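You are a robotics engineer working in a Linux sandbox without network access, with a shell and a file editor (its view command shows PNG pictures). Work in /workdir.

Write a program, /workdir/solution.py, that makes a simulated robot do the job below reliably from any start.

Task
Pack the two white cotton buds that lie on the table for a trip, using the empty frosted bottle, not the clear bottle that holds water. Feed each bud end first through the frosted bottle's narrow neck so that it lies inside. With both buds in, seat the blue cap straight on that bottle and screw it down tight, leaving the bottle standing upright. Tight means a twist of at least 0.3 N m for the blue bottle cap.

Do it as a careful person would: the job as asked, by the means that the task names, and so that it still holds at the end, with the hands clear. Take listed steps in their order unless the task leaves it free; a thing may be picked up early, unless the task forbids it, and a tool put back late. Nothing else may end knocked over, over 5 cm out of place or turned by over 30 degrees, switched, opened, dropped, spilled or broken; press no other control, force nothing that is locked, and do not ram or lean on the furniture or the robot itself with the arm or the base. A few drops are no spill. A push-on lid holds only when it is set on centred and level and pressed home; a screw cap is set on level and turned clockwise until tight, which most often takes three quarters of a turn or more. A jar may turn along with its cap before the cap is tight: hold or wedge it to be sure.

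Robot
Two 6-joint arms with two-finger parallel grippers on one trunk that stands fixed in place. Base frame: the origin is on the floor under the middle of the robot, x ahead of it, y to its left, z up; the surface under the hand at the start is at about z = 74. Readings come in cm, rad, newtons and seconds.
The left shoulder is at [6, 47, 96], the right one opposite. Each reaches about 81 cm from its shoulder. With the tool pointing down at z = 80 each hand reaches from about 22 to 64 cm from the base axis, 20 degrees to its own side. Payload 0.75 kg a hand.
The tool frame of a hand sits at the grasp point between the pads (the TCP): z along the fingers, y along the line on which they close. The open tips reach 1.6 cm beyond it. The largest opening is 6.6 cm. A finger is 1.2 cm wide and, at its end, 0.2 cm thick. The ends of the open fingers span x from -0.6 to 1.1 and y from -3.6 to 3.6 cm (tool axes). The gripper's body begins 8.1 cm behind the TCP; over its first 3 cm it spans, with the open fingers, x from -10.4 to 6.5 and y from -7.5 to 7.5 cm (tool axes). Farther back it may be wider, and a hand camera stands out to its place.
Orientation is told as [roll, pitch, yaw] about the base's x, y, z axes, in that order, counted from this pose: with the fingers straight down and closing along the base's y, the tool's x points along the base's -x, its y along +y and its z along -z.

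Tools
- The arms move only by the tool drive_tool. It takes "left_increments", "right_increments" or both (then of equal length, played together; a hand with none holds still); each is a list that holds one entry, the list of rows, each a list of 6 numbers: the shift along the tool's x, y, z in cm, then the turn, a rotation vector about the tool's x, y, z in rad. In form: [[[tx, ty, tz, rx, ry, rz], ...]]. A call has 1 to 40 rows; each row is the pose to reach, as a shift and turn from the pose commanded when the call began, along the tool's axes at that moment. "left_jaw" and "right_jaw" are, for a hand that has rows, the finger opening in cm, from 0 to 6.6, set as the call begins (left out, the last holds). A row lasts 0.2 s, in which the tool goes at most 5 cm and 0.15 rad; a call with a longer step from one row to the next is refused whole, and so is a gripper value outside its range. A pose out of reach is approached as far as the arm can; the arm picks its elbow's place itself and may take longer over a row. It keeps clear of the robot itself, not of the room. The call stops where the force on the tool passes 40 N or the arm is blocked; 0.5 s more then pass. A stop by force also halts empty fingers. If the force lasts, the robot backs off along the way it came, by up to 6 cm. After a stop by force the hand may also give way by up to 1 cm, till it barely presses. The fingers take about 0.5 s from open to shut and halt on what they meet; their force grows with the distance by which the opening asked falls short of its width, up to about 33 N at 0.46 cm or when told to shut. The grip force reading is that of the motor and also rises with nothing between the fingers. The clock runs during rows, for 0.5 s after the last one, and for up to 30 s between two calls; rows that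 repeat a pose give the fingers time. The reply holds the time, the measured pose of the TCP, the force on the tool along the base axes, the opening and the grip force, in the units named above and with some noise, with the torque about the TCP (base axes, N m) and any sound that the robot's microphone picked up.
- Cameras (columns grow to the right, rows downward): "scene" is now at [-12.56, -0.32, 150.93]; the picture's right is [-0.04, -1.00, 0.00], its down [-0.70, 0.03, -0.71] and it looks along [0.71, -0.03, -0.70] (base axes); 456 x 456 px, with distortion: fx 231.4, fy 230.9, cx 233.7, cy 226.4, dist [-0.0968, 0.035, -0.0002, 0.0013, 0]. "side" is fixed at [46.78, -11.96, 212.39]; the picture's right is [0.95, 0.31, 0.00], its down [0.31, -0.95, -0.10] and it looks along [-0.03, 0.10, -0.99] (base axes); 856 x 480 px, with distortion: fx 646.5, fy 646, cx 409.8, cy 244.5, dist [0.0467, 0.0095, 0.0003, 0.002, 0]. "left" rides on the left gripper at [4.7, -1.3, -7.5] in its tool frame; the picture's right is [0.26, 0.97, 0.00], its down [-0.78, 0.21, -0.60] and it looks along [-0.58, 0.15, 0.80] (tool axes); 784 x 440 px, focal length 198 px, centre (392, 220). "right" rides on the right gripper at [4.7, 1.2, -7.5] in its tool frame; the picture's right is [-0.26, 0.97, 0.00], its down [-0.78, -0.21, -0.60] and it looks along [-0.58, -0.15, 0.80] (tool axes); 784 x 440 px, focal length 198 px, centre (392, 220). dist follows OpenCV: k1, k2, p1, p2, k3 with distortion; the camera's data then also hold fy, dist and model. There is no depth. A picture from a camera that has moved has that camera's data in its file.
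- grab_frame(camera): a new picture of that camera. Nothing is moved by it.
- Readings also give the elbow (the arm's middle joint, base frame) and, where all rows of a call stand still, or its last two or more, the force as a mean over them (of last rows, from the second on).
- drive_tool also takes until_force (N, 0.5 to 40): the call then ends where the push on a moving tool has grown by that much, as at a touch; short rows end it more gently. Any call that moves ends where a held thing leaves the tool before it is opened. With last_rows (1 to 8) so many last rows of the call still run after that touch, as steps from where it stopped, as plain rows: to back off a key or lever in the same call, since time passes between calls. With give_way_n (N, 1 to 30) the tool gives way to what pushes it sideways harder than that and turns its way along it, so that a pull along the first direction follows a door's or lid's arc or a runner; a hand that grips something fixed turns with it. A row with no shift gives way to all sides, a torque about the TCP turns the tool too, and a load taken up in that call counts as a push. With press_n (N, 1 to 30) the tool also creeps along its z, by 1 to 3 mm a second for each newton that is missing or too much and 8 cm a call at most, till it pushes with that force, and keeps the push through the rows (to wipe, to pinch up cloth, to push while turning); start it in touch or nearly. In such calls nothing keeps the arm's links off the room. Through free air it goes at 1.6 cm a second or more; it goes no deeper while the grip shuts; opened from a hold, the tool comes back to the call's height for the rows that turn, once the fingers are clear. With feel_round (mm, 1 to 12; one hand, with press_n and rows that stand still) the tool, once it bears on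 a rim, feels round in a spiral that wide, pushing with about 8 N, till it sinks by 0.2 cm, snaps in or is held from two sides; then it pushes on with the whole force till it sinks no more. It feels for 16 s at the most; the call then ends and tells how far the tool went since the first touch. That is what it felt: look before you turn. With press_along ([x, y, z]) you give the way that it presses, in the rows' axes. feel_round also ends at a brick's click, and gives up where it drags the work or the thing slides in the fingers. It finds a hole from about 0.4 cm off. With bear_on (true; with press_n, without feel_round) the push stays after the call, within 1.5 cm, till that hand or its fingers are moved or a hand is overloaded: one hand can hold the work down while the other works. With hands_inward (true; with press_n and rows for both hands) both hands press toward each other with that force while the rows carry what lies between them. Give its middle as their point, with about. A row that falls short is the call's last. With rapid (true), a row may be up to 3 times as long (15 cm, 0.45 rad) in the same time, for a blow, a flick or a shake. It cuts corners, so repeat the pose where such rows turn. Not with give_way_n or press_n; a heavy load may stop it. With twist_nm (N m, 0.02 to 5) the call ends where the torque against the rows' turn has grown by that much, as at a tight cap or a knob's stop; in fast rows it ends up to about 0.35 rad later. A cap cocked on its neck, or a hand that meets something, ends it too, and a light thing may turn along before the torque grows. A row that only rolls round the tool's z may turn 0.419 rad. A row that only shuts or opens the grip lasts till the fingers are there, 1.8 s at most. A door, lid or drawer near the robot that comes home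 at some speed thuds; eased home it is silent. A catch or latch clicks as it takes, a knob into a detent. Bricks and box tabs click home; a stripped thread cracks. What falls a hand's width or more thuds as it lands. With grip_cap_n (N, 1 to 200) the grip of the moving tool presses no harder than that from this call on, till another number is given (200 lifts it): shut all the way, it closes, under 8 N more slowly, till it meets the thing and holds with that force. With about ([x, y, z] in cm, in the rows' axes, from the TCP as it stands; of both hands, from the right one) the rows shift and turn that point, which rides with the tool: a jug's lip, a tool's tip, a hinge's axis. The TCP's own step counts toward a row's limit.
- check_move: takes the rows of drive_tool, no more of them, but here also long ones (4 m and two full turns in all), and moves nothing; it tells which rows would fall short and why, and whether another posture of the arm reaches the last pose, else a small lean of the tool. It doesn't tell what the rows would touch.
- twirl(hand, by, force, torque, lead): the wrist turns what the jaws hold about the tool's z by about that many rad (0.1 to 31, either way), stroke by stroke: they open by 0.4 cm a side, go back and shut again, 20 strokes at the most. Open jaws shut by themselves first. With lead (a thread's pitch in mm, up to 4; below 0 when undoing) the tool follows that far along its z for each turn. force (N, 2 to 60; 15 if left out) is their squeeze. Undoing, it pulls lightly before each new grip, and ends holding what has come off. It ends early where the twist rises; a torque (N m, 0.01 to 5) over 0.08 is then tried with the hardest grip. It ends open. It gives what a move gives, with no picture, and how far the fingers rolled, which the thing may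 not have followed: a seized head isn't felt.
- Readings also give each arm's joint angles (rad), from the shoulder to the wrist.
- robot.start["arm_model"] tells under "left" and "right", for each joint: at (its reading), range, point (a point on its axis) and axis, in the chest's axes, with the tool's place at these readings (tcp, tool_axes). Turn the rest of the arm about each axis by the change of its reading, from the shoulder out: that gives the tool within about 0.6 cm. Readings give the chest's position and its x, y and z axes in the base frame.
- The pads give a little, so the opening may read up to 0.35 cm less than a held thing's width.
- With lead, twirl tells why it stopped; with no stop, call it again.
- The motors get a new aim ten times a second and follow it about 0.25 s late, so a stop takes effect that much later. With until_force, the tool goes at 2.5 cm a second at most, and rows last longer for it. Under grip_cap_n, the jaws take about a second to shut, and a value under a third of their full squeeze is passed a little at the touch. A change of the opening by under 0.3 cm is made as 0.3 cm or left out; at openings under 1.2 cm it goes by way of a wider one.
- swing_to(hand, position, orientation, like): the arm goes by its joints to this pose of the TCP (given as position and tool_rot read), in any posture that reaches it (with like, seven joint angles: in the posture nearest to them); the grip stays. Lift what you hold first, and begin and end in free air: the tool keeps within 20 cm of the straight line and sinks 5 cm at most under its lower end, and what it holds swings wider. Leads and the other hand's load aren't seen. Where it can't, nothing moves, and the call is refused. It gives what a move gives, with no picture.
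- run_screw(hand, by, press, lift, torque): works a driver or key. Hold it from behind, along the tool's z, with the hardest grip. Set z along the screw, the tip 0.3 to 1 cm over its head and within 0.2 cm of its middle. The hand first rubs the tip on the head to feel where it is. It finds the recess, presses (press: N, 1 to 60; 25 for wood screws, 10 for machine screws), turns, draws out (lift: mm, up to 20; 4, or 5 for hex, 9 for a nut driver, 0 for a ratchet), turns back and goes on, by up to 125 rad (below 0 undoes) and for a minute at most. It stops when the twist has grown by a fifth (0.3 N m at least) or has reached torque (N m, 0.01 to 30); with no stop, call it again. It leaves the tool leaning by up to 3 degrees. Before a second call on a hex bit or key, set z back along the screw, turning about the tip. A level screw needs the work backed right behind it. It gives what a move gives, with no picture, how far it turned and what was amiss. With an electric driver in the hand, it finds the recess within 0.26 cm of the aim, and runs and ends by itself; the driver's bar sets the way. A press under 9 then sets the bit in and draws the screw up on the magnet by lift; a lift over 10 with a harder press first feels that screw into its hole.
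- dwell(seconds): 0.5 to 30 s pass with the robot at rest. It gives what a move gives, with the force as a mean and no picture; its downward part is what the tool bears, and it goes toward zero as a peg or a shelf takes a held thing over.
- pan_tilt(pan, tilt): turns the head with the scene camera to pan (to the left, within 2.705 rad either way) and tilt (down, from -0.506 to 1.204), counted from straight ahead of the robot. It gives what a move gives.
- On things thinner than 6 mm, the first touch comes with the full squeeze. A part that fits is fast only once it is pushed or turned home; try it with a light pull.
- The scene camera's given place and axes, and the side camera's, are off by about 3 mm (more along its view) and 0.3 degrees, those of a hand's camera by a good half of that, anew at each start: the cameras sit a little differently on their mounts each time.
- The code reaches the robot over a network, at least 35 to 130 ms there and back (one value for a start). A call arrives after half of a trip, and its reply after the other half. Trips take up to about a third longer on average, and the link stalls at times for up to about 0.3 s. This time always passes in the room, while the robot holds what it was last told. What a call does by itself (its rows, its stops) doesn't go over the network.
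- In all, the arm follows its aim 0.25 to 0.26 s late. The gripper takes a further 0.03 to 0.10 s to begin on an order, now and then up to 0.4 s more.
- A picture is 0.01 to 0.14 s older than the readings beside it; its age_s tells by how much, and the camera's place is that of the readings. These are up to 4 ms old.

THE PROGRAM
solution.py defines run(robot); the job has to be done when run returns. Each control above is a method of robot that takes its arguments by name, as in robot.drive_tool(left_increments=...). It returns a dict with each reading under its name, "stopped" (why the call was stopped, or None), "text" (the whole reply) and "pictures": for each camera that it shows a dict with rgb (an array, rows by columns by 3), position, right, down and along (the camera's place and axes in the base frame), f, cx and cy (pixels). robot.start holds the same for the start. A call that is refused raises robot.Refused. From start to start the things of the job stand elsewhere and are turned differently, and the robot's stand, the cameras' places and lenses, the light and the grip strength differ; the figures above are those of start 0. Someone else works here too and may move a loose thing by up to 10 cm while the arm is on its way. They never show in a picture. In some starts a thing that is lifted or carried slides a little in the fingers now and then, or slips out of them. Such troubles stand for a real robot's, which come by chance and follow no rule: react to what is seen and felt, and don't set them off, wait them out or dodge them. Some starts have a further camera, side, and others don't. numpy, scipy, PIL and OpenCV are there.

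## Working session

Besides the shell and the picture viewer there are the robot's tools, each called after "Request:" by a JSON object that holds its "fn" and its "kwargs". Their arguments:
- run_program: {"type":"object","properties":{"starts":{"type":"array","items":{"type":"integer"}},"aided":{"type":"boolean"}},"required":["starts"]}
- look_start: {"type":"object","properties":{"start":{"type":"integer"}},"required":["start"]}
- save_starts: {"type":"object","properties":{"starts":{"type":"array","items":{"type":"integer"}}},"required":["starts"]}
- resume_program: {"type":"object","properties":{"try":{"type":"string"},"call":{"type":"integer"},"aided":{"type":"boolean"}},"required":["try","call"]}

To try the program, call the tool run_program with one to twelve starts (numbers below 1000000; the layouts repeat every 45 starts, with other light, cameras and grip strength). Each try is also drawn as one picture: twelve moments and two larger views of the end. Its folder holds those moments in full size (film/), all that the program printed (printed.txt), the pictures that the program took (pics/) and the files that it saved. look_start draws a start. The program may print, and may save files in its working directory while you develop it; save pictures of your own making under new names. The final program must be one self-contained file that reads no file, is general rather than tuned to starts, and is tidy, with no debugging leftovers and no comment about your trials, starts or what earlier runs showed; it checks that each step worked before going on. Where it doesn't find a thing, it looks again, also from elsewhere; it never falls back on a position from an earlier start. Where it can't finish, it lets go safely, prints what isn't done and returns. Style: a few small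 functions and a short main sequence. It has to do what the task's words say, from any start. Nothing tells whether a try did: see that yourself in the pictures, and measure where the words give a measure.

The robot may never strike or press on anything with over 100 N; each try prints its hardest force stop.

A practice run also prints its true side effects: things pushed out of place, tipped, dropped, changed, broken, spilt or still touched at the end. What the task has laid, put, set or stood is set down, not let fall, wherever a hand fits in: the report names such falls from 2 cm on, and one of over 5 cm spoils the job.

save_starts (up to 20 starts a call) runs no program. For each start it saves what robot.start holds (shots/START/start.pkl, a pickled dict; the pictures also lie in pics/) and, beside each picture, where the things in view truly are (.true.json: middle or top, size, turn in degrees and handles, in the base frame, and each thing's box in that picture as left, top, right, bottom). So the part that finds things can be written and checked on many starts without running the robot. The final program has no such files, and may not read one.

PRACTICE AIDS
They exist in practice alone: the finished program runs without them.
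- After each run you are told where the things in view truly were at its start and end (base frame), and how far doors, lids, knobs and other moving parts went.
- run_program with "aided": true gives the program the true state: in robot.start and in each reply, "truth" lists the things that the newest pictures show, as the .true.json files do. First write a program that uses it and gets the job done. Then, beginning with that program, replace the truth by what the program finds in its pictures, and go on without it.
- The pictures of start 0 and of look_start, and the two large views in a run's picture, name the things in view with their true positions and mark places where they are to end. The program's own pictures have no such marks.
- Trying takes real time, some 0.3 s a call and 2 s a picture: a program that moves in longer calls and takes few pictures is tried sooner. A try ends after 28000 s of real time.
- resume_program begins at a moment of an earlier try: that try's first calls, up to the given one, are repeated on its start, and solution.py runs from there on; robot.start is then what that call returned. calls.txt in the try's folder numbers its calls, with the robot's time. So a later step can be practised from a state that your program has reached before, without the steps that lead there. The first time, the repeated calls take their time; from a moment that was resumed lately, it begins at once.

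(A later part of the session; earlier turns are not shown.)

View /tmp/a.png

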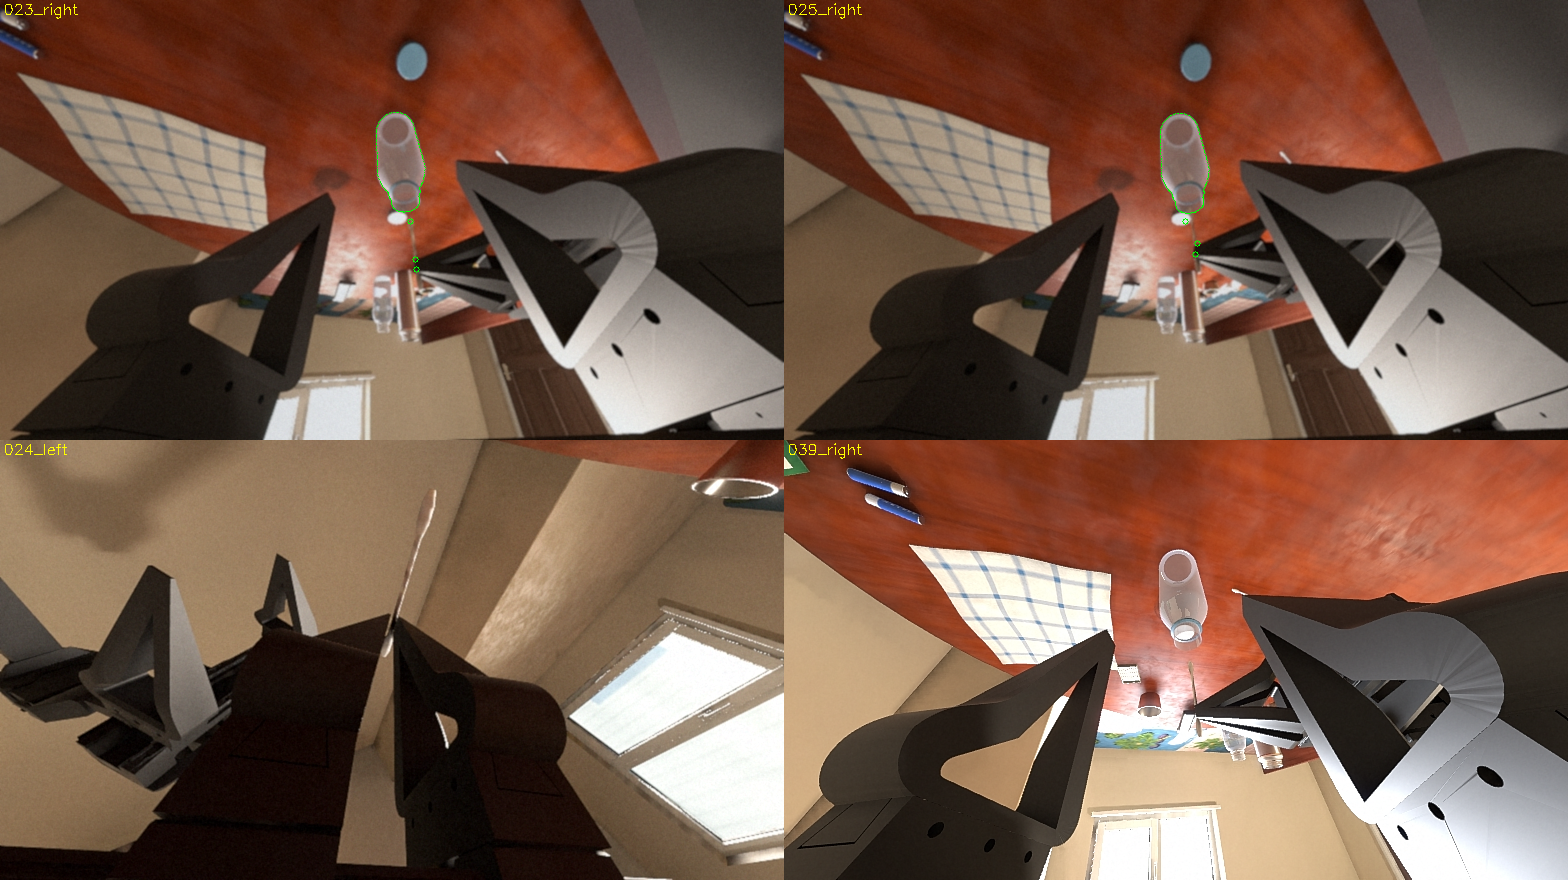

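```bash
cd /workdir/dev; wc -l parts/*.py; cat parts/p1.py parts/p2.py
```

```text
   42 parts/dbg.py
  163 parts/p1.py
  246 parts/p2.py
   81 parts/p3.py
  203 parts/p4.py
  367 parts/p5.py
   37 parts/p6.py
 1139 total
"""Pack two cotton buds into the frosted bottle and screw its blue cap down tight.

The arms' readings are off by several degrees, so each arm first calibrates itself by
matching its camera's pictures of the table to the head camera's. All poses below are
4x4 matrices in that common frame. Lengths are in cm, angles in rad.
"""
import contextlib
import copy
import itertools

import cv2
import numpy as np
from scipy import ndimage
from scipy.optimize import least_squares
from scipy.spatial.transform import Rotation

TABLE = 74.0
AREA = (20, 76, -44, 48)                # the part of the table that is searched: x, x, y, y
UP = np.array([0.0, 0.0, 1.0])
DOWN = np.diag([-1.0, 1.0, -1.0])       # the tool's axes with the fingers straight down
TRAVEL = 29.0                           # the TCP's height over the table on long moves
TIP = 1.6                               # how far the fingertips reach beyond the TCP
PINCH = np.array([0.2, 0.0, 1.37])      # where the fingertips hold a bud's shaft, in the tool's frame
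OPEN = 6.6

# Round things, as (height, radius) along their outline.
BOTTLE = [(0, 2.7), (0.5, 3.0), (10.8, 3.0), (12.2, 2.65), (14.4, 1.58), (14.55, 1.78),
          (14.85, 1.78), (14.9, 1.52), (16.3, 1.52)]
RING = [(14.55, 1.78), (14.85, 1.78)]
CAP = [(0, 1.8), (1.6, 1.8)]
RIM, CAP_HEIGHT = BOTTLE[-1][0], CAP[-1][0]
BUD_LENGTH, BUD_AXIS = 7.4, 0.23


class Trouble(Exception):
    """A step could not be done."""


# ---------------------------------------------------------------- poses and pictures

def turn(vector):
    return Rotation.from_rotvec(vector).as_matrix()


def turn_of(matrix):
    return Rotation.from_matrix(matrix[:3, :3]).as_rotvec()


def pose(position=(0, 0, 0), axes=np.eye(3)):
    result = np.eye(4)
    result[:3, :3], result[:3, 3] = axes, position
    return result


def aim(position, yaw, pitch=0.0, spin=0.0):
    """A tool pose: fingers down, then raised by pitch toward yaw, then spun about themselves."""
    return pose(position, turn(yaw * UP) @ turn([0, -pitch, 0]) @ DOWN @ turn(spin * UP))


def shifted(frame, by):
    return pose(by) @ frame


def carry(frame, points):
    return np.asarray(points, float) @ frame[:3, :3].T + frame[:3, 3]


def gap(start, end):
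    """The distance and the angle between two poses."""
    return length(end[:3, 3] - start[:3, 3]), length(turn_of(end @ np.linalg.inv(start)))


def length(vector):
    return np.linalg.norm(vector, axis=-1)


def heading(angle):
    return np.stack([np.cos(angle), np.sin(angle), 0 * angle], -1)


def lack(value, wanted):
    return np.maximum(0, wanted - value)


def bearing(vector):
    return np.arctan2(vector[..., 1], vector[..., 0])


def blur(image, sigma):
    return cv2.GaussianBlur(image, (0, 0), sigma)


def table_grid(step, area=AREA, height=0.0):
    x, y = np.meshgrid(np.arange(area[0], area[1], step), np.arange(area[2], area[3], step), indexing="ij")
    return np.stack([x, y, np.full_like(x, TABLE + height)], -1)


class View:
    """A picture with its camera's pose and the colour measures that the finders use."""

    def __init__(self, picture):
        axes = np.array([picture["right"], picture["down"], picture["along"]], float).T
        self.pose = pose(picture["position"], Rotation.from_matrix(axes).as_matrix())
        self.focal = np.array([picture["f"], picture.get("fy", picture["f"])], float)
        self.centre = np.array([picture["cx"], picture["cy"]], float)
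        self.lens = np.array(picture.get("dist", np.zeros(5)), float)
        self.rgb = np.asarray(picture["rgb"])[..., :3]
        red, green, blue = np.moveaxis(self.rgb.astype(np.float32), -1, 0)
        soft_red, soft_green, soft_blue = (blur(c, 0.8) for c in (red, green, blue))
        wood = (soft_red > 1.45 * soft_green) & (soft_red > 1.6 * soft_blue) & (soft_red > 45)
        level = np.median(red[wood]) if wood.any() else 140.0
        self.wood = wood.astype(np.float32)
        self.grain = np.log(green + 0.3 * red + 10)
        self.white = (0.35 * green + 0.65 * blue - 0.28 * red) / level
        self.pale = (green + blue + 6) / (2 * red + 20)
        self.blue = (0.5 * (green + blue) - red) / (0.5 * (green + blue) + 30)
        self.open = np.ones_like(red)

    @property
    def eye(self):
        return self.pose[:3, 3]

    def moved(self, change):
        """The same picture with the camera shifted and turned about itself."""
        other = copy.copy(self)
        other.pose = pose(self.eye + change[:3], turn(change[3:]) @ self.pose[:3, :3])
        return other

    def project(self, points):
        local = (np.asarray(points, float) - self.eye) @ self.pose[:3, :3]
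        x, y = np.moveaxis(local[..., :2] / np.maximum(local[..., 2:], 1e-2), -1, 0)
        if self.lens.any():
            k1, k2, p1, p2, k3 = self.lens
            r2 = np.minimum(x * x + y * y, 4)
            k = 1 + r2 * (k1 + r2 * (k2 + r2 * k3))
            x, y = (x * k + 2 * p1 * x * y + p2 * (r2 + 2 * x * x),
                    y * k + 2 * p2 * x * y + p1 * (r2 + 2 * y * y))
        return np.clip(np.stack([x, y], -1) * self.focal + self.centre - 0.5, -3e3, 3e3)

    def sample(self, image, points):
        return lookup(image, self.project(points))

    def pixel_size(self, point):
        return length(point - self.eye) / self.focal[0]

    def hide(self, points):
        """Mark what the hull of these points covers as not to be looked at."""
        cv2.fillConvexPoly(self.open, cv2.convexHull(np.round(self.project(points)).astype(np.int32)), 0)

    def hide_balls(self, middles, radii):
        corners = np.array([p for p in itertools.product((-1, 0, 1), repeat=3) if any(p)])
        for middle, radius in zip(middles, radii):
            if (middle - self.eye) @ self.pose[:3, 2] > radius + 1:
                self.hide(middle + radius * corners / length(corners)[:, None])


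def lookup(image, pixels):
    """The image's values at any array of pixel places; zero outside it."""
    flat = pixels.reshape(-1, 2).astype(np.float32)
    rows = np.resize(flat, (-(-len(flat) // 1024), 1024, 2))
    return cv2.remap(image, rows, None, cv2.INTER_LINEAR).ravel()[:len(flat)].reshape(pixels.shape[:-1])


# ---------------------------------------------------------------- the arms

UPPER_ARM, FOREARM, HAND = np.array([5.955, 0, 30.0]), 30.0, 19.98
WRIST_TO_TOOL = np.array([[0.0, 0, 1], [0, 1, 0], [-1, 0, 0]])
JOINT_LOW = np.array([-2.9, -1.7, 0.45, -2.9, -1.75, -2.93])
JOINT_HIGH = np.array([2.9, 1.18, 2.95, 2.9, 2.1, 2.93])
# A finger as slices: (z, least x, most x, thickness).
FINGER = [(1.7, -0.45, 0.9, 0.35), (-4.3, -1.7, 2.3, 1.4), (-5.7, -1.9, 3.0, 1.8), (-7.0, -1.9, 2.6, 2.2)]
# The hand as balls in the tool frame: (x, y, z, radius).
HAND_BALLS = np.array([(0.4, -2.8, -4.5, 2.7), (0.4, 2.8, -4.5, 2.7), (4.8, 0, -8.3, 2.6), (0, -5.2, -10, 2.9),
                       (0, 5.2, -10, 2.9), (0, 0, -10, 3.2), (-4.5, 0, -12, 3), (-7.8, 0, -11.5, 3.4),
                       (0, 0, -15, 3.8), (0, 0, -20, 3.8)])


def finger_points(opening, side):
    return np.array([[x, side * (opening / 2 + y), z] for z, low, high, thick in FINGER
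                     for x in (low, high) for y in (-0.05, thick)])


class Link:
    """The robot with its latest readings."""

    def __init__(self, robot):
        self.robot, self.readings = robot, robot.start

    def call(self, name, **arguments):
        try:
            self.readings = getattr(self.robot, name)(**arguments)
        except self.robot.Refused as refusal:
            raise Trouble(f"{name} was refused: {refusal}") from None
        return self.readings

    def picture(self, camera):
        return View(self.robot.grab_frame(camera=camera)["pictures"][camera])


class Arm:
    """One arm: its kinematics, its calibration, and moves that allow for sag and friction."""

    def __init__(self, link, name):
        self.link, self.name = link, name
        self.side = 1 if name == "right" else -1
        start = link.robot.start
        self.shoulder = np.add(start["arm_model"][name]["point"][1], start["chest position"])
        self.error = np.zeros(15)       # joint offsets, base shift, camera shift, camera turn
        self.aimed = self.joints        # the joint angles of the commanded pose

    def reading(self, key):
        return self.link.readings[f"{self.name}_{key}"]

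    @property
    def opening(self):
        return self.reading("gripper_width")

    @property
    def joints(self):
        return np.delete(self.reading("joint angles"), 2)

    def chain(self, q):
        """The elbow, the wrist and the tool's pose of the ideal arm."""
        upper = turn(self.side * q[0] * UP) @ turn([0, q[1], 0])
        fore = upper @ turn([0, q[2] - np.pi / 2, 0])
        hand = fore @ turn([self.side * q[3], 0, 0]) @ turn([0, q[4], 0]) @ turn([self.side * q[5], 0, 0])
        elbow = self.shoulder + upper @ UPPER_ARM
        wrist = elbow + FOREARM * fore[:, 0]
        return elbow, wrist, pose(wrist + HAND * hand[:, 0], hand @ WRIST_TO_TOOL)

    def correction(self, q, error):
        """What turns a pose as it is read into the true one."""
        return pose(error[6:9]) @ self.chain(q + error[:6])[2] @ np.linalg.inv(self.chain(q)[2])

    def camera_pose(self, read, q, error):
        return self.correction(q, error) @ read @ pose(error[9:12], turn(error[12:]))

    @property
    def pose(self):
        axes = Rotation.from_euler("xyz", self.reading("tool_rot")).as_matrix() @ DOWN
        return self.correction(self.joints, self.error) @ pose(self.reading("position"), axes)

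    def solve(self, goal):
        """The joint readings that put the tool truly at the goal; a straight wrist is kept from rolling."""
        wrist = goal[:3, 3] - HAND * goal[:3, 2] - self.shoulder - self.error[6:9]
        reach, upper = length(wrist), length(UPPER_ARM)
        lift = np.arctan2(wrist[2], length(wrist[:2]))
        at_shoulder, at_wrist = (np.arccos(np.clip((reach ** 2 + a * a - b * b) / (2 * reach * a), -1, 1))
                                 for a, b in ((upper, FOREARM), (FOREARM, upper)))
        lean, dip = np.arctan2(UPPER_ARM[2], UPPER_ARM[0]) - lift - at_shoulder, at_wrist - lift
        hand = (turn(bearing(wrist) * UP) @ turn([0, dip, 0])).T @ goal[:3, :3] @ WRIST_TO_TOOL.T
        _, across, up = hand[:, 0]
        roll = np.arctan2(-across * up, max(up * up, 0.04 - across * across))
        rest = turn([-roll, 0, 0]) @ hand
        q = [self.side * bearing(wrist), lean, dip - lean + np.pi / 2, self.side * roll,
             np.arctan2(-rest[2, 0], rest[0, 0]), self.side * np.arctan2(-rest[1, 2], rest[1, 1])]
        return q - self.error[:6]

    def reaches(self, goal):
        q = self.solve(goal)
        return bool(np.all(q > JOINT_LOW) and np.all(q < JOINT_HIGH))

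    def toward(self, point):
        return bearing(point - self.shoulder - self.error[6:9])

    def distance(self, point):
        return length((point - self.shoulder - self.error[6:9])[..., :2])

    def facing(self, point, pitch=0.0, spin=0.0):
        """A tool pose at the point that lies in the arm's own plane."""
        return aim(point, self.toward(point), pitch, spin)

    def balls(self, tool):
        """The arm and its hand as balls, with the tool at this pose."""
        elbow, wrist, _ = self.chain(self.solve(tool) + self.error[:6])
        limbs = np.r_[np.linspace(self.shoulder, elbow, 9), np.linspace(elbow, wrist, 11)] + self.error[6:9]
        return np.r_[carry(tool, HAND_BALLS[:, :3]), limbs], np.r_[HAND_BALLS[:, 3], [3.2] * len(limbs)]

    def slack(self, q):
        """How far each joint sags from its command, and how far friction holds it back."""
        elbow, wrist, tool = self.chain(q)
        e, w, t = (np.array([elbow, wrist, tool[:3, 3]]) - self.shoulder) @ heading(self.side * q[0]) / 100
        sag = [0, -7 * e - 35 * w - 11 * t, -22 * (w - e) - 1.5 * (t - e), 0, -10 * (t - w), 0]
        return np.array(sag) / 1000, np.array([2.5, 8 + 21 * t, 6.5, 2.5, 4, 3.5]) / 1000

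    def drive(self, rows, jaw=None, **options):
        """Command a list of joint angles, one to a row."""
        back = np.linalg.inv(self.chain(self.aimed)[2])
        steps = [back @ self.chain(q)[2] for q in rows]
        options[f"{self.name}_increments"] = [[[*step[:3, 3].tolist(), *turn_of(step).tolist()] for step in steps]]
        if jaw is not None:
            options[f"{self.name}_jaw"] = float(jaw)
        reply = self.link.call("drive_tool", **options)
        self.aimed = rows[-1]
        if reply["stopped"] or "press_n" in options:
            self.resync()
        return reply

    def resync(self):
        """Estimate the commanded pose after the robot has changed it by itself."""
        self.aimed = self.joints + self.slack(self.joints)[0]

    def grip(self, jaw, rows=5, **options):
        self.drive([self.aimed] * rows, jaw, **options)
        return self.opening

    def swing(self, goal):
        """Go by the joints through free air, in two parts where the hand would dip on the way."""
        q = self.solve(goal)
        halfway = self.chain((self.joints + q) / 2 + self.error[:6])[2]
        dip = min(self.pose[2, 3], goal[2, 3]) - halfway[2, 3]
        if dip > 3 and self.reaches(shifted(halfway, dip * UP)):
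            self.swing(shifted(halfway, dip * UP))
        sag, friction = self.slack(q)
        q = q + sag + friction * np.clip((q - self.joints) / 0.02, -1, 1)
        command = self.chain(q)[2]
        angles = Rotation.from_matrix(command[:3, :3] @ DOWN).as_euler("xyz")
        reply = self.link.call("swing_to", hand=self.name, position=command[:3, 3].tolist(),
                               orientation=angles.tolist(), like=np.insert(q, 2, 0).tolist())
        self.aimed = q
        if reply["stopped"]:
            self.resync()
            raise Trouble(f"the {self.name} arm was stopped: {reply['stopped']}")

    def path(self, start, goal, count):
        """Poses on a straight line whose axes change evenly as seen from the arm's plane."""
        first, last = (turn(-self.toward(end[:3, 3]) * UP) @ end[:3, :3] for end in (start, goal))
        return [pose(place, turn(self.toward(place) * UP) @ turn(part * turn_of(last @ first.T)) @ first)
                for part, place in zip(np.linspace(0, 1, count + 1), np.linspace(start[:3, 3], goal[:3, 3], count + 1))]

    def line(self, goal, step=1.5, jaw=None):
        """Go in a straight line, step cm a row."""
        far, angle = gap(self.pose, goal)
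        count = int(max(2, np.ceil(far / step), np.ceil(angle / 0.07)))
        path, rows = [self.solve(p) for p in self.path(self.pose, goal, count)], []
        sag, friction = self.slack(self.joints)
        drag = np.clip((self.aimed - self.joints - sag) / friction, -1, 1)
        for before, q in zip(path, path[1:]):
            sag, friction = self.slack(q)
            drag = np.clip(drag + (q - before) / 0.002, -1, 1)
            rows.append(q + sag + friction * drag)
        for i in range(0, len(rows), 38):
            stopped = self.drive(rows[i:i + 38] + rows[-1:] * 2 * (i + 38 >= len(rows)), jaw)["stopped"]
            if stopped:
                raise Trouble(f"the {self.name} arm was stopped: {stopped}")
        note("line", self.name, goal[:3, 3], "err", self.pose[:3, 3] - goal[:3, 3], gap(self.pose, goal)[1], "q", self.joints)  # DBG

    def settle(self, goal, within=0.08, tries=6):
        """Close in on a pose nearby, winding each joint through its friction first."""
        for _ in range(tries):
            far, angle = gap(self.pose, goal)
            if far < within and angle < 0.012:
                break
            need = self.solve(goal) - self.solve(self.pose)
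            sag, friction = self.slack(self.joints)
            way = np.sign(need) * (abs(need) > within * np.array([0.006, 0.006, 0.01, 0.02, 0.02, 0.04]))
            pull = (self.aimed - self.joints - sag) * way
            change = np.clip(need * abs(way) + way * np.maximum(0, 0.8 * friction - pull), -0.06, 0.06)
            self.drive([self.aimed + 0.5 * change] + [self.aimed + change] * 3)
            note("  settle", self.pose[:3, 3] - goal[:3, 3], gap(self.pose, goal)[1], "need", need * 1000, "pull", pull * 1000, "fr", friction[1] * 1000)  # DBG
        return gap(self.pose, goal)[0]

    def go(self, goal, step=1.5, jaw=None, within=0.08):
        self.line(goal, step, jaw)
        if self.settle(goal, within) > 0.6:
            raise Trouble(f"the {self.name} hand did not get to its place")

    def above(self, goal, height=TRAVEL):
        """The pose over the goal at a height above the table, drawn in as far as the reach demands."""
        top = pose([*goal[:2, 3], max(goal[2, 3], TABLE + height)], goal[:3, :3])
        tops = [shifted(top, -back * heading(self.toward(goal[:3, 3]))) for back in range(16)]
        return next((p for p in tops if self.reaches(p)), top)

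    def rise(self, jaw=None):
        if self.pose[2, 3] < TABLE + TRAVEL - 4:
            self.line(self.above(self.pose), 2.5, jaw)

    def travel(self, goal, jaw=None):
        """Go up, across at a safe height, and down to the goal."""
        self.rise()
        self.swing(self.above(goal))
        self.line(goal, 2.0, jaw)

    def look(self):
        """A picture from the hand's camera, with its true pose and the fingers masked."""
        self.link.call("dwell", seconds=0.5)
        view = self.link.picture(self.name)
        view.read, view.joints, view.tool = view.pose, self.joints, self.pose
        view.pose = self.camera_pose(view.read, view.joints, self.error)
        for side in (1, -1):
            points = carry(view.tool, finger_points(self.opening, side))
            for i in range(0, len(points) - 4, 4):
                view.hide(points[i:i + 8])
        keep(view, self.name)  # DBG
        return view

    def polar(self, azimuth, radius, height, pitch=0.0, spin=0.0, skew=0.0):
        """A pose given from the arm's own shoulder; the same numbers suit both arms."""
        place = self.shoulder + radius * heading(self.side * azimuth)
        return aim([*place[:2], TABLE + height], self.side * (azimuth + skew), pitch, self.side * spin)

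    def park(self):
        """Go to the arm's own side, out of the other's way and of the head's view."""
        rest = self.polar(0.0, 28, 38)
        if gap(self.pose, rest)[0] > 4:
            self.rise()
            self.swing(rest)
```

```bash
cd /workdir/dev; cat parts/p3.py parts/p4.py
```

```text
# ---------------------------------------------------------------- calibration by the table's grain

def texture(view, grid, step, fine, wide):
    """The table's grain from above, band-passed and of even contrast, and where it is seen."""
    pixels, rays = view.project(grid), grid - view.eye
    seen = lookup(cv2.erode(view.wood * view.open, np.ones((5, 5), np.uint8), borderValue=0), pixels) > 0.99
    seen = (seen & (length(rays[..., :2]) < -1.5 * rays[..., 2])).astype(np.float32)

    def mean(image, size):
        return blur(image * seen, size / step) / (blur(seen, size / step) + 1e-4)

    grain = lookup(view.grain, pixels)
    band = mean(grain, fine) - mean(grain, wide)
    return band * seen / np.sqrt(mean(band * band, 2 * wide) + 1e-5), seen * (blur(seen, fine / step) > 0.9)


def rough_match(view, reference, step=0.4, margin=16):
    """The change of a camera's pose that roughly lays its picture on the reference."""
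    grid, height, trials = table_grid(step), view.eye[2] - TABLE, []
    known, known_seen = (np.pad(a, margin) for a in texture(reference, grid, step, 0.45, 2.0))
    for yaw, (x, y) in itertools.product(np.arange(-4, 5) * 0.04, [(0, 0), (.07, 0), (-.07, 0), (0, .07), (0, -.07)]):
        change = np.array([height * y, -height * x, 0, x, y, yaw])
        band, seen = texture(view.moved(change), grid, step, 0.45, 2.0)
        overlap = cv2.matchTemplate(known_seen, seen, cv2.TM_CCORR).clip(0)
        score = cv2.matchTemplate(known * known_seen, band * seen, cv2.TM_CCORR) / np.sqrt(overlap + 200)
        change[:2] += (np.array(np.unravel_index(score.argmax(), score.shape)) - margin) * step
        trials.append((score.max(), change))
    return max(trials, key=lambda trial: trial[0])[1]


def grain_equations(views, step, fine, wide):
    """Normal equations for the pose changes that make all pictures agree on the grain."""
    grid = table_grid(step)
    bands, weights = map(np.array, zip(*(texture(v, grid, step, fine, wide) for v in views)))
    misfit = (bands - (bands * weights).sum(0) / (weights.sum(0) + 1e-6)) ** 2 * weights
    weights = weights / (1 + np.array([blur(m, wide / step) for m in misfit]) / 0.2)
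    total = weights.sum(0) + 1e-6
    common = (bands * weights).sum(0) / total
    used = ndimage.binary_erosion((weights > 0).sum(0) >= 2)
    slope = np.stack(np.gradient(common, step), -1)[used]
    normal, right, weighted, agreement = np.zeros((6 * len(views),) * 2), [], [], []
    for i, (view, band, weight) in enumerate(zip(views, bands[:, used], weights[:, used])):
        rays = grid[used] - view.eye
        shift = np.c_[slope, -(slope * rays[:, :2]).sum(1) / rays[:, 2]]
        jacobian = np.c_[shift, np.cross(rays, shift)]
        weighted.append(jacobian * weight[:, None])
        normal[6 * i:6 * i + 6, 6 * i:6 * i + 6] = jacobian.T @ weighted[-1]
        right.append(weighted[-1].T @ (band - common[used]))
        others = (common[used] * total[used] - band * weight) / (total[used] - weight + 1e-6) * (weight > 0)
        agreement.append(band @ others / (length(band * (weight > 0)) * length(others) + 1e-6))
    weighted, scale = np.hstack(weighted), (step / fine) ** 2 / 3.6
    return scale * (normal - weighted.T @ (weighted / total[used, None])), scale * np.concatenate(right), agreement


def align(reference, views):
    """The views at their true poses, reference first, with each one's spread and agreement."""
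    changes = np.array([np.zeros(6)] + [rough_match(v, reference) for v in views])
    spread = np.array([[0.003, 0.003, 0.3, 0.005, 0.005, 1e-4]] + [[3, 3, 3, 0.2, 0.2, 0.2]] * len(views))
    prior, views = np.diag(spread.ravel() ** -2), [reference] + views
    for level in [(0.4, 0.6, 2.5)] * 7 + [(0.4, 0.4, 1.6)] * 7 + [(0.25, 0.25, 1.0)] * 8:
        normal, right, agreement = grain_equations([v.moved(c) for v, c in zip(views, changes)], *level)
        changes += np.linalg.solve(normal + prior, right - prior @ changes.ravel()).reshape(-1, 6)
    spread = np.sqrt(np.diag(np.linalg.inv(normal + prior))).reshape(-1, 6)
    return [v.moved(c) for v, c in zip(views, changes)], spread, np.array(agreement)


def fit_errors(arm, views, spread):
    """Set the arm's errors so that they explain the cameras' true poses; gives the misfit in cm."""
    usual = np.r_[np.radians([1, 0.5, 0.4, 3, 3, 3.5]), 1, 1, 0.6, [0.18] * 3, [0.004] * 3]
    spread = np.hypot(spread, [0.03] * 3 + [0.001] * 3)

    def misfit(error):
        poses = [arm.camera_pose(v.read, v.joints, error) for v in views]
        return np.array([[*(p[:3, 3] - v.eye), *turn_of(p @ np.linalg.inv(v.pose))] for p, v in zip(poses, views)])

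    for loss in ("linear", "soft_l1"):
        arm.error = least_squares(lambda e: np.r_[(misfit(e) / spread).ravel(), e / usual], arm.error,
                                  x_scale=usual, loss=loss, f_scale=2.5).x
    return np.median(length(misfit(arm.error)[:, :3]))


# ---------------------------------------------------------------- finding things

def outline(shape, eye):
    """The points of an upright round thing that lie on its outline from eye, and their normals."""
    knots, radii = np.array(shape, float).T
    heights = np.union1d(knots, np.arange(knots[0], knots[-1], 0.4))
    radii = np.interp(heights, knots, radii)
    normals = np.tile(heading(np.linspace(0, 2 * np.pi, 90, endpoint=False)), (len(heights), 1, 1))
    points = normals * radii[:, None, None] + heights[:, None, None] * UP
    rays = points - eye
    passing = eye[:2] + rays[..., None, :2] * ((heights - eye[2]) / (rays[..., 2:] - 1e-9))[..., None]
    depth = (radii - length(passing)).max(-1)
    on_it = (depth < 0.004) | ((depth < 0.05) & (depth <= np.roll(depth, 1, 1)) & (depth <= np.roll(depth, -1, 1)))
    return points[on_it], normals[on_it]


def outline_scores(view, image, shape, places, full):
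    """How well the image shows the shape's outline, for each place where it may stand."""
    rays = view.eye - places
    rings, scores = np.round(np.log(length(rays[:, :2]) + 8) / 0.05), np.zeros(len(places))
    for ring in np.unique(rings):
        chosen = rings == ring
        eye = np.array([length(rays[chosen, :2]).mean(), 0, rays[chosen, 2].mean()])
        points, normals = outline(shape, eye)
        few = np.linspace(0, len(points) - 1, 70).astype(int)
        turns = turn(bearing(rays[chosen])[:, None] * UP)
        width = max(0.55, 1.6 * length(eye) / view.focal[0])
        inner, outer = (view.project(places[chosen, None] + (points + w * normals)[few] @ turns.transpose(0, 2, 1))
                        for w in (-width, width))
        seen = lookup(view.open, inner) * lookup(view.open, outer)
        contrast = np.clip((lookup(image, inner) - lookup(image, outer)) / full, -1, 1)
        scores[chosen] = (contrast * seen).sum(1) / np.maximum(seen.sum(1), 0.6 * len(few))
    return scores


def edges(view, image, shape, frame, reach, least):
    """Where the image falls off along the normals of the shape's outline, within reach cm."""
    points, normals = outline(shape, carry(np.linalg.inv(frame), view.eye))
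    middle = view.project(carry(frame, points))
    along = view.project(carry(frame, points + 0.02 * np.cross(UP, normals))) - middle
    across = along[:, ::-1] * [1, -1] / length(along)[:, None]
    across *= np.sign(((view.project(carry(frame, points + 0.02 * normals)) - middle) * across).sum(1))[:, None]
    span = max(3.0, reach / view.pixel_size(frame[:3, 3] + points.mean(0)))
    offsets = np.arange(-span - 2, span + 2, 0.25)
    pixels = middle[:, None] + offsets[:, None] * across[:, None]
    profile = ndimage.gaussian_filter1d(lookup(image, pixels), 3, axis=1)
    fall = (profile[:, :-12] - profile[:, 12:]) * (ndimage.minimum_filter1d(lookup(view.open, pixels), 13)[:, 6:-6] > 0.99)
    best, strength = fall.argmax(1), fall.max(1)
    peak = np.clip(fall - 0.7 * strength[:, None], 0, None) * (abs(np.arange(fall.shape[1]) - best[:, None]) < 10)
    offset = peak @ offsets[6:-6] / (peak.sum(1) + 1e-9)
    good = (strength > least) & (best > 1) & (best < fall.shape[1] - 2)
    return points[good], (middle + offset[:, None] * across)[good], across[good], len(points)


def fit_outline(views, colour, shape, frame, free, least, reaches=(0.9, 0.4, 0.2)):
    """Fit a round thing's pose to its edges; free lists which of its shifts and turns may change.

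    Gives the pose and the share of the outline that was found where it should be."""
    def changed(values):
        change = np.zeros(6)
        change[free] = values[:-1]
        return frame @ pose(change[:3], turn(change[3:] / 10))

    def misfit(values, found):
        return np.concatenate([((view.project(carry(changed(values), points)) - pixels) * across).sum(1) + values[-1]
                               for view, (points, pixels, across, _) in zip(views, found)])

    for reach in reaches:
        found = [edges(view, getattr(view, colour), shape, frame, reach, least) for view in views]
        if sum(len(f[0]) for f in found) < 8:
            return frame, 0.0
        values = np.zeros(len(free) + 1)
        for scale in (2.0, 0.6):
            values = least_squares(lambda v: np.r_[misfit(v, found), 0.3 * v[:-1], 2 * v[-1]], values,
                                   loss="cauchy", f_scale=scale).x
        share = (abs(misfit(values, found)) < 1.0).sum() / sum(f[3] for f in found)
        frame = changed(values)
    return frame, share


def peaks(scores, size, least, most):
    """The indices of the highest local maxima of an array, best first."""
    tops = np.argwhere((scores == ndimage.maximum_filter(scores, size)) & (scores > least))
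    return sorted(map(tuple, tops), key=lambda index: -scores[index])[:most]


def around(point, radius):
    return AREA if point is None else (point[0] - radius, point[0] + radius, point[1] - radius, point[1] + radius)


def find_round(view, colour, shape, area, full, least):
    """Places on the table where the shape's outline shows, with their scores, best first."""
    grid = table_grid(0.6, area)
    scores = outline_scores(view, getattr(view, colour), shape, grid.reshape(-1, 3), full).reshape(grid.shape[:2])
    return [(grid[index], scores[index]) for index in peaks(scores, 7, least, 3)]


def find_bottle(view, near=None, radius=13):
    """Where the frosted bottle stands, or None. Its size and its milky wall tell it from the others."""
    for place, _ in find_round(view, "pale", BOTTLE, around(near, radius), 0.25, 0.5):
        frame, share = fit_outline([view], "pale", BOTTLE, pose(place), [0, 1], 0.1)
        wall = carry(frame, [[x, y, z] for x in (-1, 1) for y in (-1, 1) for z in range(1, 12)])
        seen = view.sample(view.open, wall) > 0.99
        note("bottle?", place, _, frame[:3, 3], share, seen.any() and np.percentile(view.sample(view.pale, wall)[seen], 20))  # DBG
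        mark(view, "bottle", carry(frame, outline(BOTTLE, view.eye - frame[:3, 3])[0]))  # DBG
        if share > 0.4 and seen.any() and np.percentile(view.sample(view.pale, wall)[seen], 20) > 0.5:
            return frame[:3, 3]
    return None


def find_cap(view, near=None, radius=13):
    """Where the blue cap lies, or None."""
    for place, _ in find_round(view, "blue", CAP, around(near, radius), 0.7, 0.4):
        frame, share = fit_outline([view], "blue", CAP, pose(place), [0, 1], 0.2)
        top = carry(frame, [[x, y, CAP_HEIGHT] for x in (-0.7, 0, 0.7) for y in (-0.7, 0, 0.7)])
        note("cap?", place, _, frame[:3, 3], share, np.median(view.sample(view.blue, top)))  # DBG
        mark(view, "cap", carry(frame, outline(CAP, view.eye - frame[:3, 3])[0]))  # DBG
        if share > 0.4 and np.median(view.sample(view.blue, top)) > 0.04:
            return frame[:3, 3]
    return None


def ridge_scores(image, valid, step, width, angle):
    """How much each place looks like the middle of a bright rod of a bud's length at this angle."""
    margin, (rows, columns) = int(7 / step), image.shape
    image, valid = np.pad(image, margin), np.pad(valid, margin)

    def box(source, along, across, size):
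        offsets = (np.linspace(-size / 2, size / 2, 9) + along)[:, None] * heading(angle)[:2]
        offsets = np.round((offsets + across * heading(angle + np.pi / 2)[:2]) / step).astype(int) + margin
        return sum(source[i:i + rows, j:j + columns] for i, j in offsets) / 9

    def ridge(along, size):
        return box(image, along, 0, size) - np.maximum(*(box(image, along, w, size) for w in (-width, width)))

    body = np.min([ridge(along, 1.7) for along in (-2.55, -0.85, 0.85, 2.55)], 0)
    beyond = np.maximum(ridge(-5.4, 1.5), ridge(5.4, 1.5)).clip(0)
    beside = np.minimum(*(box(valid, 0, w, 7) for w in (-width - 0.5, width + 0.5)))
    return (body - 0.7 * beyond) * (beside > 0.55)


def trace_rod(view, middle, along, across, size):
    """The middle, direction and length of a bright rod that lies near the given one, in the same plane."""
    s = np.arange(-size / 2 - 1.8, size / 2 + 1.8, 0.05)
    t = np.arange(-1, 1.001, 0.05) * max(0.6, 3 * view.pixel_size(middle))
    for _ in range(3):
        strip = view.sample(view.white, middle + s[:, None, None] * along + t[:, None] * across)
        strip = ndimage.gaussian_filter1d(strip, 2, axis=0)
        ridge = (strip - np.maximum(strip[:, :4].mean(1), strip[:, -4:].mean(1))[:, None]).clip(0)
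        strength = ridge.max(1)
        inside = np.flatnonzero(strength > 0.45 * np.median(strength[abs(s) < size / 2]))
        runs = np.split(inside, np.flatnonzero(np.diff(inside) > 8) + 1)
        run = max(runs, key=len)
        if len(run) < 20:
            break
        weight = (ridge - 0.4 * strength[:, None]).clip(0)[run]
        slope, offset = np.polyfit(s[run], weight @ t / (weight.sum(1) + 1e-9), 1, w=np.sqrt(strength[run]))
        centre = s[run[[0, -1]]].mean()
        middle = middle + centre * along + (offset + slope * centre) * across
        along, across = (along + slope * across) / np.hypot(1, slope), (across - slope * along) / np.hypot(1, slope)
    return middle, along, 0.05 * len(run)


def find_buds(view, near=None, radius=13):
    """The cotton buds on the table, clearest first, as (middle, direction)."""
    step = 0.15
    grid, angles = table_grid(step, around(near, radius + 4), BUD_AXIS), np.arange(48) * np.pi / 48
    seen, width = view.sample(view.open, grid), max(0.7, 2.2 * view.pixel_size(grid.mean((0, 1))))
    image, wood = blur(view.sample(view.white, grid) * seen, 0.8), view.sample(view.wood, grid)
    scores = np.array([ridge_scores(image, np.maximum(wood, 0.7 - seen), step, width, a) for a in angles])
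    best, buds = scores.max(0), []
    for index in peaks(best, 15, 0.15, 6):
        angle = angles[scores[:, index[0], index[1]].argmax()]
        middle, along, size = trace_rod(view, grid[index], heading(angle), heading(angle + np.pi / 2), BUD_LENGTH)
        note("bud?", middle, along, best[index], size)  # DBG
        fits = abs(size - BUD_LENGTH) < 1.0
        if not fits and view.pixel_size(middle) > 0.25 and best[index] > 0.18:
            middle, fits = grid[index], True
        if fits and all(length(middle - b[0]) > 2.5 for b in buds):
            buds.append((middle, along))
    return buds


def find_held_bud(view, tool, along, axis, play):
    """The free end and the direction, in the tool's frame, of the bud in the fingers.

    The bud is sought up to play rad from along, turned about the given axis of the tool."""
    across = np.cross(np.eye(3)[axis], along)
    across /= length(across)
    angle, offset = (a.reshape(-1, 1) for a in np.meshgrid(np.arange(-play, play, 0.015), np.arange(-2, 2, 0.03) * play))
    ways, sides = np.cos(angle) * along + np.sin(angle) * across, np.cos(angle) * across - np.sin(angle) * along
    lines = (PINCH + offset * across)[:, None] + np.linspace(1.4, 4.0, 20)[:, None] * ways[:, None]
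    on, left, right = (view.sample(view.white, carry(tool, lines + w * sides[:, None])) for w in (0, -0.45, 0.45))
    scores = np.percentile(on - np.maximum(left, right), 25, axis=1)
    best = scores.argmax()
    middle, way, size = trace_rod(view, carry(tool, lines[best, 13]), tool[:3, :3] @ ways[best], tool[:3, :3] @ sides[best], 4.6)
    note("held?", scores[best], angle[best], offset[best], size, carry(np.linalg.inv(tool), middle + way * size / 2), way @ tool[:3, :3])  # DBG
    mark(view, "held", [middle + way * size / 2, middle - way * size / 2, carry(tool, PINCH)])  # DBG
    if scores[best] < 0.12 or not 3 < size < 7:
        raise Trouble("the bud is not seen in the fingers")
    return carry(np.linalg.inv(tool), middle + way * size / 2), way @ tool[:3, :3]
```

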